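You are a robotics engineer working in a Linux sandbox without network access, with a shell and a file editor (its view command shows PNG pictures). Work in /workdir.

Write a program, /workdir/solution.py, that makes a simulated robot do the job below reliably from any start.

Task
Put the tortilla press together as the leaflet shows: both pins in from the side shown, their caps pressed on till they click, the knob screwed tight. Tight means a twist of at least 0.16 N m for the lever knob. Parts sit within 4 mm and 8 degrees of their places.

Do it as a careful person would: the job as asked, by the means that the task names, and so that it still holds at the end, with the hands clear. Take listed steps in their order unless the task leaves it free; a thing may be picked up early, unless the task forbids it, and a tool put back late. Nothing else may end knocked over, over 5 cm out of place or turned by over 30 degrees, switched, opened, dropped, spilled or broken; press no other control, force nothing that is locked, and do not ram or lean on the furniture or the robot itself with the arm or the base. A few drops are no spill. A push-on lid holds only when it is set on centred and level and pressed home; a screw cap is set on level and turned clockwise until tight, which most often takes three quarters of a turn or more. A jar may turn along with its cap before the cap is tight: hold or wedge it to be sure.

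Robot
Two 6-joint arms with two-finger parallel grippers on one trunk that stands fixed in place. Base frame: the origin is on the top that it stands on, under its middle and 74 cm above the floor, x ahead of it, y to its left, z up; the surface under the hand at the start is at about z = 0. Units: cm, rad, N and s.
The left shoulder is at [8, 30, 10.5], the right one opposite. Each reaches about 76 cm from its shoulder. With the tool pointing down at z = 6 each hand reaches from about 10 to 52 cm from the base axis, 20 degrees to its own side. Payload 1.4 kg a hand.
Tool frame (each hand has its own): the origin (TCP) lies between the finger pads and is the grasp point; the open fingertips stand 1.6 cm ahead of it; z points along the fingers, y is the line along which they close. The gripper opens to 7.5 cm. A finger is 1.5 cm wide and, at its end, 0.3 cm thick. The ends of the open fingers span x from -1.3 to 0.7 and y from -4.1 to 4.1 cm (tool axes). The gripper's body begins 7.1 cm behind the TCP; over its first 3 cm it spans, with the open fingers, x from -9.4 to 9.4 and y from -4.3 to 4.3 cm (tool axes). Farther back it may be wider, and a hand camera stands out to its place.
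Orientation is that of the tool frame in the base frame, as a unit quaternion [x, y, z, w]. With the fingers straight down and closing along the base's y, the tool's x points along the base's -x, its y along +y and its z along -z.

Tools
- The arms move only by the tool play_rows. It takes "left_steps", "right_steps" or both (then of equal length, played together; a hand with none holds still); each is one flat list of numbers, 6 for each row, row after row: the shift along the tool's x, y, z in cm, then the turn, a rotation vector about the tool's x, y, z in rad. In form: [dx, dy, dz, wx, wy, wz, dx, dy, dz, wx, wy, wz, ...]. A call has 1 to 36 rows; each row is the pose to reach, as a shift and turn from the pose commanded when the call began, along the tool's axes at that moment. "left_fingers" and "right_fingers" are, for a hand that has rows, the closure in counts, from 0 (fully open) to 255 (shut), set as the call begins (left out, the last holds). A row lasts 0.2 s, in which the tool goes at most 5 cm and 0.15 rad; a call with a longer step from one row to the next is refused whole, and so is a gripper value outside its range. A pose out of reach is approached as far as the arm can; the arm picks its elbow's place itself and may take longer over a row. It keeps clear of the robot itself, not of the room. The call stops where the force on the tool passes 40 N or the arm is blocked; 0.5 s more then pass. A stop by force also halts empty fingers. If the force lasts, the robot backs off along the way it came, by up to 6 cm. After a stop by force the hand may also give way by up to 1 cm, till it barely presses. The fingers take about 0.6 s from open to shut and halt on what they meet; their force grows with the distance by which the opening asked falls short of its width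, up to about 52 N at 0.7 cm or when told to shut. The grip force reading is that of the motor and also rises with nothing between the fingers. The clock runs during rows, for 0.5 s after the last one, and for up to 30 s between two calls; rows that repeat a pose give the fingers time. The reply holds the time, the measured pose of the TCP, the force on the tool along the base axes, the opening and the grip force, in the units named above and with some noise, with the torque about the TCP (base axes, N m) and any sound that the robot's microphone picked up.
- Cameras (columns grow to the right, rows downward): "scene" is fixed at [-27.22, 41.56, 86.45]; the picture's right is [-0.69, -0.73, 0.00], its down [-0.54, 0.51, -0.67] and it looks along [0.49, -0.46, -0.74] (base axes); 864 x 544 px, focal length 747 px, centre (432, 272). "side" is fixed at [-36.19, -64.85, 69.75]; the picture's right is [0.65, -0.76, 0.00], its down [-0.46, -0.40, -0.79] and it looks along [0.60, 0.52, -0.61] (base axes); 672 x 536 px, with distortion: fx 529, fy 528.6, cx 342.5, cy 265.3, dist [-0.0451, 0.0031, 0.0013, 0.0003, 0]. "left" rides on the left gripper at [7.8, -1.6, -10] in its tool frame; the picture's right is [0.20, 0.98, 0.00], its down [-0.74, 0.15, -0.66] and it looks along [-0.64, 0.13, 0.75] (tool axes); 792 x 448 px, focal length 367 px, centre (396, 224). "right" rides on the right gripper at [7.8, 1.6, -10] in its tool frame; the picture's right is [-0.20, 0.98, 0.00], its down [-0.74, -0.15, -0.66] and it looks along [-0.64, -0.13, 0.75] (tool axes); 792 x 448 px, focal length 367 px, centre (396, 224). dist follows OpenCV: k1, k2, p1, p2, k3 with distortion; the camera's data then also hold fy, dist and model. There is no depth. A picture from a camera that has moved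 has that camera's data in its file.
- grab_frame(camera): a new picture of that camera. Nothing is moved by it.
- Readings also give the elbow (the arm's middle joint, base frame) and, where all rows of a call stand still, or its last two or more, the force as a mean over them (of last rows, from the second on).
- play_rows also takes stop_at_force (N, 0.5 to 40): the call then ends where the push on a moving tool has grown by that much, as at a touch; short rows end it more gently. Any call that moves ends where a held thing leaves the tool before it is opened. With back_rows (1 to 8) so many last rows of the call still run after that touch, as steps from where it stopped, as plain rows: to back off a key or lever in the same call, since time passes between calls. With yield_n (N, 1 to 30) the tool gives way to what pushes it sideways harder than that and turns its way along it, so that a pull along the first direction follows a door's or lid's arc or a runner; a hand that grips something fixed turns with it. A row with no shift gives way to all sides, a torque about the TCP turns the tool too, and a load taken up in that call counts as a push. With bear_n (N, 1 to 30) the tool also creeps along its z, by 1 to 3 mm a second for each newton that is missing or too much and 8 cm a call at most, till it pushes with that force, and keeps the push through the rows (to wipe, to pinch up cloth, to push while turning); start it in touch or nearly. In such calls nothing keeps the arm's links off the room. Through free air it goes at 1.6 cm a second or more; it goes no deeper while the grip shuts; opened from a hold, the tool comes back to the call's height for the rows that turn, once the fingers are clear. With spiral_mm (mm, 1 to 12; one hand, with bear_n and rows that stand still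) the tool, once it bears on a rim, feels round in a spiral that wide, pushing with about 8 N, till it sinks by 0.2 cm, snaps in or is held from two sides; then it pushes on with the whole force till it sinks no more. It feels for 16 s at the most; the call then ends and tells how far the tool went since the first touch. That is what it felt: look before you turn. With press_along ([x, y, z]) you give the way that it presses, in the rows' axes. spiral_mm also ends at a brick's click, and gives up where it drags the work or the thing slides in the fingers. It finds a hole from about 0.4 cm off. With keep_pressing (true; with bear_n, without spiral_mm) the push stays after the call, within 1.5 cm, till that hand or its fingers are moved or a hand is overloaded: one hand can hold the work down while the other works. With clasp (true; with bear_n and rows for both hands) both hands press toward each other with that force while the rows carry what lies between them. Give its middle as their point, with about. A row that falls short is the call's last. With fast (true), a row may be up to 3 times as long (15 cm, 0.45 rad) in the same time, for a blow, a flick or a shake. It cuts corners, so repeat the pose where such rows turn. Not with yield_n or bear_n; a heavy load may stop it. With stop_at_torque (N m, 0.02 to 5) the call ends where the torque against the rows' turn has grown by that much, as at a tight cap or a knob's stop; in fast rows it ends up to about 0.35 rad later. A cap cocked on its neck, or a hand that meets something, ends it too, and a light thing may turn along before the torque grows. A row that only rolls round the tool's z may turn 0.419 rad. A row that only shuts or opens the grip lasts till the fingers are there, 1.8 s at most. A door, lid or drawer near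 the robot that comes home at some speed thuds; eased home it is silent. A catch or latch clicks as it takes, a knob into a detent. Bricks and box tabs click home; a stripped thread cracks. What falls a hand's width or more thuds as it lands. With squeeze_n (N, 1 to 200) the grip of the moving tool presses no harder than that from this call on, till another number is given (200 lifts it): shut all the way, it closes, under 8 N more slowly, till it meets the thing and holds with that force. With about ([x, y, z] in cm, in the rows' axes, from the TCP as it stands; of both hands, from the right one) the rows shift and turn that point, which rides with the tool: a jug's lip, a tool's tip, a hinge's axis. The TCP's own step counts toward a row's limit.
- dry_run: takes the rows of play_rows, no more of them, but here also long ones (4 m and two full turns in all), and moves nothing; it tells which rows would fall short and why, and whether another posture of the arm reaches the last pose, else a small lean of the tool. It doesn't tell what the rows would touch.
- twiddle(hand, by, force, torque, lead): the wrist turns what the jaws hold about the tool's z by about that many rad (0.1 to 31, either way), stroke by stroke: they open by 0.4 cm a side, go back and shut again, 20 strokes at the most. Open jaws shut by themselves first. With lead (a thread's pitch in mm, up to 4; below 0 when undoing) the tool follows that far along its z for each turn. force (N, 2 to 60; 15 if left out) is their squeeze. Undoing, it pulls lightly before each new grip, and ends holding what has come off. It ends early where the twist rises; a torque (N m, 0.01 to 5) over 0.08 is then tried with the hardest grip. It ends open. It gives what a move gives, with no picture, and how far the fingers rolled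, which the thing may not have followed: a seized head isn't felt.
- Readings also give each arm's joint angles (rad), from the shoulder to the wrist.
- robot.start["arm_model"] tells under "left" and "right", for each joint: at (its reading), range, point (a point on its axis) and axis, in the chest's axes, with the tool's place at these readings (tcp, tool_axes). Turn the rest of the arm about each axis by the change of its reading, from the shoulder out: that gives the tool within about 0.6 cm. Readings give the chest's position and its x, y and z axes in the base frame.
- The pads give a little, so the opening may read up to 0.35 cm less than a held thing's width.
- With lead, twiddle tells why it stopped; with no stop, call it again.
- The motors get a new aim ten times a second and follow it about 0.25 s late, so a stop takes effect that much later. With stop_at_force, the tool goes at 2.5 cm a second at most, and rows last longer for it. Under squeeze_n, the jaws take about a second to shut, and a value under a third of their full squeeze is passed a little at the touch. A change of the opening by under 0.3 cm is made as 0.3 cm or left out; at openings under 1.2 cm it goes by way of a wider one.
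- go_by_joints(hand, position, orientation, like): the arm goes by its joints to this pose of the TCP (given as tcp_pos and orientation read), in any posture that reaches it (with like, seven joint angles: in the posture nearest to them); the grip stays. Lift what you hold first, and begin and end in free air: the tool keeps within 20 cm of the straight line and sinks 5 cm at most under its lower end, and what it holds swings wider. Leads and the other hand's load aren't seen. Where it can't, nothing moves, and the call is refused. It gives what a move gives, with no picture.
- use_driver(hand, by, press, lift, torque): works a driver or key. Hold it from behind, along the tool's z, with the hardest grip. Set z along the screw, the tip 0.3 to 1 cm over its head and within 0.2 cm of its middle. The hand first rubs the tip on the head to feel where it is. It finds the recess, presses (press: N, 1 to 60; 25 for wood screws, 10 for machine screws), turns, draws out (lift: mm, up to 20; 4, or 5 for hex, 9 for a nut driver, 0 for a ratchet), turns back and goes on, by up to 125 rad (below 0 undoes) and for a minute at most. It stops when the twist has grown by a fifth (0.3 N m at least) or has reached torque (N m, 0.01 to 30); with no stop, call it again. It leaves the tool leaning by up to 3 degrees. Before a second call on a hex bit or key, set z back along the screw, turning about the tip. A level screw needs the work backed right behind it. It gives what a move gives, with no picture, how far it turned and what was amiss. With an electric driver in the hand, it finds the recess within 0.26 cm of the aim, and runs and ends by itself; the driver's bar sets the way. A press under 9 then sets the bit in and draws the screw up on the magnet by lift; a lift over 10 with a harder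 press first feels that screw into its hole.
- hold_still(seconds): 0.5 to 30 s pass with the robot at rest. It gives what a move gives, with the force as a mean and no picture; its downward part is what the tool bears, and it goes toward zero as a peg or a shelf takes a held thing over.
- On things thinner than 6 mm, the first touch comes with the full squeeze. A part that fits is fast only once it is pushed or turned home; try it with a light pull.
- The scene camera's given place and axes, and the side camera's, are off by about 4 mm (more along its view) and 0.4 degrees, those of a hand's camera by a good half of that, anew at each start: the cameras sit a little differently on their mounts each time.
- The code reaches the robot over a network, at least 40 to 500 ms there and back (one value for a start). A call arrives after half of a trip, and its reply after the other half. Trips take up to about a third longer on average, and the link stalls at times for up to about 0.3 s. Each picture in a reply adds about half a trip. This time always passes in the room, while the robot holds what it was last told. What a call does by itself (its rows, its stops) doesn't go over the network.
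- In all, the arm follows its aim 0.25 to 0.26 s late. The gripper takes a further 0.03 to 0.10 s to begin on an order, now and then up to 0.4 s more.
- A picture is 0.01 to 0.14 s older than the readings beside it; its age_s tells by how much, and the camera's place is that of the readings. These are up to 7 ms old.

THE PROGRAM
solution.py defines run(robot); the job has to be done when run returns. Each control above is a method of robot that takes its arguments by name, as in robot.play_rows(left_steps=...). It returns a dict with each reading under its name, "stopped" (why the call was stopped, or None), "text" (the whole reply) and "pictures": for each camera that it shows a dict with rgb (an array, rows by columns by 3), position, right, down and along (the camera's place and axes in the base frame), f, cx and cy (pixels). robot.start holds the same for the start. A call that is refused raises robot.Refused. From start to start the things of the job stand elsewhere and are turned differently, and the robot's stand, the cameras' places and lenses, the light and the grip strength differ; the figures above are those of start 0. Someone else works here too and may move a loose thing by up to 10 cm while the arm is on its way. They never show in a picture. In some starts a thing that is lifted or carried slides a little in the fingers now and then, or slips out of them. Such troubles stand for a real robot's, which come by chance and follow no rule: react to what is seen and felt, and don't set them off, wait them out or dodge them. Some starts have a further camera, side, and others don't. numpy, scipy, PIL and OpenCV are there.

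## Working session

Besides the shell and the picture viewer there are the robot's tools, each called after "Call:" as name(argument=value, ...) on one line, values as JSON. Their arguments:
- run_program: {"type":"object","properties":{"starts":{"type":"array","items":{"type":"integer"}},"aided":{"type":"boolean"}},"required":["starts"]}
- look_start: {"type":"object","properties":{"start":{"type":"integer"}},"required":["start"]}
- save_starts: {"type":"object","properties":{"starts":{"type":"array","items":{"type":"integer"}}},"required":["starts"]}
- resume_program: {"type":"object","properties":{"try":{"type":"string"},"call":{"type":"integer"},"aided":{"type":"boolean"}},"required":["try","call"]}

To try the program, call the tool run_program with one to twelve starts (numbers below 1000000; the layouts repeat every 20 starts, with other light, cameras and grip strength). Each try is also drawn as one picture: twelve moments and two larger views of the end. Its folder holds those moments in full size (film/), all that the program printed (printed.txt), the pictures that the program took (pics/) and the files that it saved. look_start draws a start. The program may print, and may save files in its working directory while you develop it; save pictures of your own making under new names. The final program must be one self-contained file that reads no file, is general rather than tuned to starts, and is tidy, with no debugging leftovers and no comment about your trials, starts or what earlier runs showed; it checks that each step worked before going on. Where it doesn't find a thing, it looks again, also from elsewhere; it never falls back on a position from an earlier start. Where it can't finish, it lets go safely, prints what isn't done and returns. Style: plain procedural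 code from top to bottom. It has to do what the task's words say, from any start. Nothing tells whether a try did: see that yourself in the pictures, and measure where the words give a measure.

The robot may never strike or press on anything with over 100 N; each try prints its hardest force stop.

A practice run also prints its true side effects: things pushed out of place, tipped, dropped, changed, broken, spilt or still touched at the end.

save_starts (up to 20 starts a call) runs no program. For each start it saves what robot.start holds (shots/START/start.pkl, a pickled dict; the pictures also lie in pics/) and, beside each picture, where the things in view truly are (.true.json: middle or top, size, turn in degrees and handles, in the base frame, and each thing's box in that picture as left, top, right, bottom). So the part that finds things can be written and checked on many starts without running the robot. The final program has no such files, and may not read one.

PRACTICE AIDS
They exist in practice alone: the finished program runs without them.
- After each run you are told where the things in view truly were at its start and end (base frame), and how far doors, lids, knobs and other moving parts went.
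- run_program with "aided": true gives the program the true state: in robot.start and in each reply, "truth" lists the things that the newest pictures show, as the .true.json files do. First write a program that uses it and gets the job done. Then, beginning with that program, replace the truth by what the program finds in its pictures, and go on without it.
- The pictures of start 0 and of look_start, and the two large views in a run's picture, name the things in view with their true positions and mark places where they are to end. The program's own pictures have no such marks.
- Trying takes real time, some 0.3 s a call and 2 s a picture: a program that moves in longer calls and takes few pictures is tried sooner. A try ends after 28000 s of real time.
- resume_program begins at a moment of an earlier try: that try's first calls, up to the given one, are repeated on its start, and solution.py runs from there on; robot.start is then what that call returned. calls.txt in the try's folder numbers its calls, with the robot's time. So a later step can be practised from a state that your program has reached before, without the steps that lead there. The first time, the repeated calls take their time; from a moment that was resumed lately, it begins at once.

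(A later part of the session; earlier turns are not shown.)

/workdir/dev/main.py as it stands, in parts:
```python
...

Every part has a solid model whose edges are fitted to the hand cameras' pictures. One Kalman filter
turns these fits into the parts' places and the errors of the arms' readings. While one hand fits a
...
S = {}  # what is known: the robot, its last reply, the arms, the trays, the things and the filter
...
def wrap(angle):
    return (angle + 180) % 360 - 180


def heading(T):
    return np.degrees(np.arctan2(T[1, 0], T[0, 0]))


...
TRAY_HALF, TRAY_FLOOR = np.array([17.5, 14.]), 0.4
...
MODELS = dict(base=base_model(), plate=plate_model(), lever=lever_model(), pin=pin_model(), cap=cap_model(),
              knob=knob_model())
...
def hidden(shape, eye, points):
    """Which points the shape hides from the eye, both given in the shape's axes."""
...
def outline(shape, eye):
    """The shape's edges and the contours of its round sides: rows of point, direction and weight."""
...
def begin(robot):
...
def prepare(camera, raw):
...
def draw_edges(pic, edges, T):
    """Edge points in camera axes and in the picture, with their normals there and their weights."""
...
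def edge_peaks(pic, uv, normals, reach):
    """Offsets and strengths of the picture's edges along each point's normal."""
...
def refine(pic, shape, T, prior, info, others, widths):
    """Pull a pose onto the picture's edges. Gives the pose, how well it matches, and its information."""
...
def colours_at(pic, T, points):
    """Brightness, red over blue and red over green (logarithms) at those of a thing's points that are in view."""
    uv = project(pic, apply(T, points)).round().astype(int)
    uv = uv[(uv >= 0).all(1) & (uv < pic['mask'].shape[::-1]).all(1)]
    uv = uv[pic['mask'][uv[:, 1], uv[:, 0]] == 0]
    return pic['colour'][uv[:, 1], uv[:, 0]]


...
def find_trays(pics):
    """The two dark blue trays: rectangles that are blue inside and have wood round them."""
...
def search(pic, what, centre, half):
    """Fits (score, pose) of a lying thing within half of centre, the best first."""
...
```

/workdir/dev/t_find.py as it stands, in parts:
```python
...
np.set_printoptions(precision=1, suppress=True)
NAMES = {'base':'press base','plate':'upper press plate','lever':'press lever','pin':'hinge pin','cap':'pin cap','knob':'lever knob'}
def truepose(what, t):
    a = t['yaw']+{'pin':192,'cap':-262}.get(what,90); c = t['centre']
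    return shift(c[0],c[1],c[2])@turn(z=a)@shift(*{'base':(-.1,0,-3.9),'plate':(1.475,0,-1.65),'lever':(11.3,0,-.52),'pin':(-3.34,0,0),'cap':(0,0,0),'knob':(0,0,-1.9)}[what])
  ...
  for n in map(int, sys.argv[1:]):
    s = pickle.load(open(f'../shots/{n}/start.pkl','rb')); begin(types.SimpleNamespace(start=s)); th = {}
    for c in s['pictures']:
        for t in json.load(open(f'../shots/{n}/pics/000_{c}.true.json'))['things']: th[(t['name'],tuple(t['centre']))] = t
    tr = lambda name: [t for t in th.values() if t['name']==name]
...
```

```bash
cd /workdir; export OMP_NUM_THREADS=1; cat runs/006_start0/pics/007_right.json; echo; cat > dev/load.py <<'E'
import pickle, json, glob
from PIL import Image
from main import *
np.set_printoptions(precision=2, suppress=True, linewidth=200)
def load(run, k):
    d = '/workdir/runs/'+run; S.clear(); S.update(pickle.load(open(f'{d}/st/{k:03d}.pkl','rb')))
    f = sorted([f for f in glob.glob(d+'/pics/*.png') if '/000_' not in f], key=lambda f: int(f.split('/')[-1].split('_')[0]))[k-1]
    raw = json.load(open(f[:-3]+'json')); raw['rgb'] = np.array(Image.open(f).convert('RGB'))
    return prepare(f[:-4].split('_')[-1], raw)
E
cat > dev/t_pin.py <<'E'
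from load import *
from t_find import *
def thirds(pic, shape, T):
    eye = inv(T)[:3, 3]
    every = outline(shape, eye); every = every[~hidden(shape, eye, every[:, :3])]
    _, uv, normals, weights = draw_edges(pic, every, T)
    offsets, strengths = edge_peaks(pic, uv, normals, 4)
    votes = (strengths * np.exp(-0.5 * (offsets / 1.5) ** 2)).max(1)
    return np.array([np.average(votes[k], weights=weights[k]) for k in np.array_split(np.argsort(every[:, 0]), 3)])
import main as M
rc = M.right_colour; L = []
def spy(pic, what, T):
    c = colours_at(pic, T, [(x,0,0) for x in np.linspace(1.2,7,12)]); h = colours_at(pic, T, list(itertools.product((-.5,0,.5),repeat=3)))
    _, sc, _ = refine(pic, MODELS[what], T, T, np.eye(6)*1e9, (), (1.5,))
    L.append((pic['pose']@T, sc, thirds(pic, MODELS[what], T), np.median(c,0) if len(c) else 0, np.median(h,0) if len(h) else 0)); return True
M.right_colour = spy
for n in range(0,20,2):
    s = pickle.load(open(f'../shots/{n}/start.pkl','rb')); begin(types.SimpleNamespace(start=s)); th = {}
    for c in s['pictures']:
        for t in json.load(open(f'../shots/{n}/pics/000_{c}.true.json'))['things']: th[(t['name'],tuple(t['centre']))] = t
    pins = [truepose('pin',t) for t in th.values() if t['name']=='hinge pin']
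    pic = prepare('scene', s['pictures']['scene']); find_trays([pic])
    for cam in ('scene','right'):
        pic = prepare(cam, s['pictures'][cam]); L.clear(); search(pic, 'pin', S['trays']['right'][:2,3], TRAY_HALF)
        for T, sc, th3, c, h in sorted(L, key=lambda l: -l[1])[:4]:
            ok = any(norm(P[:2,3]-T[:2,3])<3 and abs(wrap(heading(P)-heading(T)))<12 for P in pins)
            if sc>.4: print(n, cam[0], '+' if ok else '-', '%.2f'%sc, th3, c, h)
E
cd dev; python3 t_pin.py
```

```text
{"position": [16.16, -17.06, 26.12], "right": [0.729, 0.3654, 0.5789], "down": [0.3233, -0.9291, 0.1793], "along": [0.6034, 0.0564, -0.7954], "f": 367.0, "cx": 396.0, "cy": 224.0, "age_s": 0.084}
0 s + 0.51 [0.5 0.6 0.5] [4.6 0.  0.1] [4.4 0.  0.1]
0 s + 0.50 [0.4 0.6 0.5] [4.6 0.1 0.1] [4.3 0.1 0.1]
0 s - 0.47 [0.3 0.6 0.6] [4.3 0.7 0.4] [4.3 0.3 0.2]
0 s - 0.42 [0.1 0.6 0.7] [4.6 0.  0.1] [ 4.1 -0.2 -0. ]
0 r + 0.65 [0.7 0.7 0.6] [4.6 0.2 0.1] [4.5 0.2 0.1]
0 r + 0.62 [0.5 0.7 0.7] [4.6 0.2 0.1] [4.5 0.2 0.1]
0 r - 0.51 [0.3 0.7 0.5] [4.4 1.2 0.5] [4.  0.9 0.4]
0 r - 0.46 [0.2 0.7 0.5] [4.4 1.2 0.5] [4.  0.8 0.4]
2 s + 0.64 [0.5 0.7 0.7] [4.6 0.3 0.2] [4.8 0.1 0.1]
2 s + 0.62 [0.5 0.7 0.7] [4.7 0.2 0.1] [4.8 0.2 0.1]
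2 s - 0.56 [0.1 0.7 0.6] [4.6 0.2 0.1] [ 4.  -0.2 -0. ]
2 s - 0.50 [0.2 0.7 0.7] [4.6 0.3 0.2] [ 4.2 -0.4 -0.2]
2 r + 0.69 [0.7 0.7 0.7] [4.8 0.4 0.2] [4.8 0.2 0.1]
2 r - 0.62 [0.  0.5 0.7] [ 4.3 -0.4 -0.2] 0
2 r - 0.54 [0.2 0.5 0.6] [ 4.3 -0.4 -0.2] [ 4.6 -0.1 -0. ]
2 r - 0.48 [0.2 0.6 0.6] [4.4 1.2 0.5] [ 3.9 -0.3 -0.1]
4 s + 0.58 [0.5 0.7 0.6] [ 4.7 -0.1 -0. ] [ 4.4 -0.1 -0. ]
4 s + 0.55 [0.5 0.6 0.6] [ 4.6 -0.1 -0. ] [ 4.3 -0.   0. ]
4 s - 0.51 [0.3 0.6 0.6] [4.7 0.1 0. ] [4.7 0.1 0. ]
4 s - 0.49 [0.2 0.6 0.6] [4.2 0.6 0.3] [4.1 0.1 0.1]
4 r + 0.63 [0.6 0.6 0.7] [4.5 0.3 0.1] [4.4 0.1 0.1]
4 r + 0.63 [0.6 0.6 0.7] [4.5 0.3 0.2] [4.5 0.1 0.1]
4 r - 0.54 [0.3 0.7 0.6] [4.3 1.1 0.5] [3.9 0.6 0.3]
4 r - 0.53 [0.4 0.7 0.5] [4.3 1.1 0.5] [3.7 0.7 0.4]
6 s - 0.69 [0.  0.6 0.7] [ 4.3 -0.5 -0.2] 0
6 s - 0.49 [0.2 0.7 0.7] [ 4.2 -0.5 -0.2] [ 4.4 -0.4 -0.1]
6 r + 0.61 [0.6 0.6 0.6] [5.  0.2 0.1] [5.  0.2 0.1]
6 r + 0.60 [0.6 0.6 0.4] [4.8 0.3 0.1] [5.  0.2 0.1]
6 r - 0.59 [0.  0.5 0.7] [4.5 1.  0.5] [ 4.4 -0.5 -0.2]
6 r - 0.47 [0.1 0.6 0.5] [4.5 1.  0.5] [ 4.1 -0.1  0. ]
8 s + 0.62 [0.5 0.7 0.8] [5.1 0.1 0. ] [4.9 0.1 0. ]
8 s + 0.61 [0.4 0.7 0.8] [5.1 0.  0. ] [4.8 0.  0. ]
8 s - 0.59 [0.3 0.6 0.7] [ 4.3 -0.3 -0.1] [4.7 0.2 0.1]
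8 s - 0.52 [0.2 0.7 0.6] [5.1 0.  0. ] [ 4.2 -0.4 -0.2]
8 r - 0.70 [0.  0.6 0.7] [ 4.2 -0.8 -0.4] 0
8 r + 0.66 [0.6 0.7 0.7] [4.8 0.3 0.2] [4.8 0.1 0.1]
8 r - 0.54 [0.  0.5 0.6] [4.6 1.1 0.5] 0
8 r - 0.49 [0.1 0.6 0.6] [ 4.3 -0.8 -0.4] [ 4.3 -0.6 -0.3]
10 s - 0.61 [0.  0.6 0.6] [ 4.3 -0.5 -0.2] 0
10 s + 0.59 [0.5 0.7 0. ] [5.1 0.1 0. ] [ 5.  0. -0.]
10 s - 0.41 [0.1 0.5 0.6] [ 4.3 -0.5 -0.3] [ 4.3 -0.5 -0.2]
10 r + 0.63 [0.6 0.7 0.2] [4.9 0.3 0.2] [5.1 0.1 0.1]
10 r + 0.60 [0.7 0.6 0.6] [5.2 0.2 0.1] [5.2 0.2 0.1]
10 r - 0.57 [0.  0.5 0.8] [4.7 1.  0.5] [ 4.6 -0.5 -0.2]
10 r - 0.47 [0.2 0.6 0.6] [4.7 1.  0.4] [ 4.3 -0.2 -0. ]
12 s + 0.62 [0.6 0.7 0.7] [4.9 0.2 0.1] [4.6 0.1 0.1]
12 s + 0.61 [0.6 0.6 0.7] [4.8 0.2 0.1] [4.6 0.2 0.1]
12 s - 0.46 [0.4 0.5 0.5] [4.5 0.7 0.3] [4.1 0.2 0.2]
12 s - 0.45 [0.2 0.6 0.6] [4.5 0.7 0.4] [4.3 0.3 0.2]
12 r + 0.67 [0.7 0.7 0.4] [5.1 0.2 0.1] [5.  0.1 0.1]
12 r - 0.66 [0.  0.6 0.7] [5.1 0.2 0.1] 0
12 r + 0.64 [0.7 0.6 0.7] [5.2 0.2 0.1] [5.  0.1 0.1]
12 r - 0.61 [0.  0.6 0.8] [4.9 1.  0.4] [ 4.7 -0.5 -0.2]
14 s + 0.62 [0.5 0.7 0.7] [4.6 0.4 0.2] [4.6 0.2 0.1]
14 s + 0.60 [0.5 0.7 0.6] [4.6 0.3 0.1] [4.7 0.2 0.1]
14 s - 0.51 [0.1 0.7 0.7] [4.9 0.2 0.1] [4.2 0.5 0.2]
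14 s - 0.50 [0.1 0.7 0.7] [4.7 0.3 0.2] [4.2 0.4 0.2]
14 r + 0.64 [0.6 0.7 0.6] [4.8 0.3 0.1] [4.8 0.1 0.1]
14 r - 0.49 [0.1 0.6 0.6] [4.4 1.  0.5] [4.2 0.7 0.3]
14 r - 0.45 [0.1 0.5 0.7] [4.4 1.  0.5] [ 4.3 -0.4 -0.2]
14 r - 0.45 [0.1 0.5 0.7] [4.4 1.1 0.5] [ 4.3 -0.4 -0.2]
16 s - 0.70 [0.  0.6 0.7] [5.3 0.  0. ] 0
16 s + 0.68 [0.6 0.7 0.6] [5.2 0.  0. ] [4.8 0.1 0.1]
16 s + 0.63 [0.5 0.7 0.3] [ 5.2 -0.   0. ] [5. 0. 0.]
16 s - 0.57 [0.1 0.7 0.7] [5.2 0.  0. ] [4.6 0.1 0.1]
16 r + 0.70 [0.7 0.7 0.7] [5.3 0.1 0.1] [5.2 0.1 0.1]
16 r + 0.69 [0.7 0.8 0.7] [5.4 0.1 0.1] [5.1 0.2 0.1]
16 r - 0.57 [0.  0.6 0.8] [5.1 0.8 0.4] [ 5.  -0.7 -0.3]
16 r - 0.55 [0.  0.6 0.8] [5.  0.9 0.4] [ 4.9 -0.6 -0.3]
18 s + 0.60 [0.1 0.7 0.7] [4.8 0.1 0. ] [4.2 0.  0. ]
18 s - 0.56 [0.4 0.6 0.7] [ 4.  -0.6 -0.3] [ 4.  -0.4 -0.2]
18 s - 0.55 [0.1 0.7 0.8] [4.9 0.1 0. ] [ 4.2 -0.5 -0.2]
18 s - 0.51 [0.2 0.6 0.7] [ 4.  -0.6 -0.3] [ 4.  -0.4 -0.1]
18 r + 0.67 [0.7 0.7 0.7] [5.  0.2 0.1] [5.  0.1 0.1]
18 r + 0.67 [0.7 0.7 0.7] [5.  0.1 0.1] [4.8 0.2 0.1]
18 r - 0.60 [0.1 0.7 0.7] [5.  0.2 0.1] [ 4.5 -0.6 -0.3]
18 r - 0.54 [0.1 0.7 0.7] [5.  0.1 0.1] [ 4.7 -0.5 -0.2]
```

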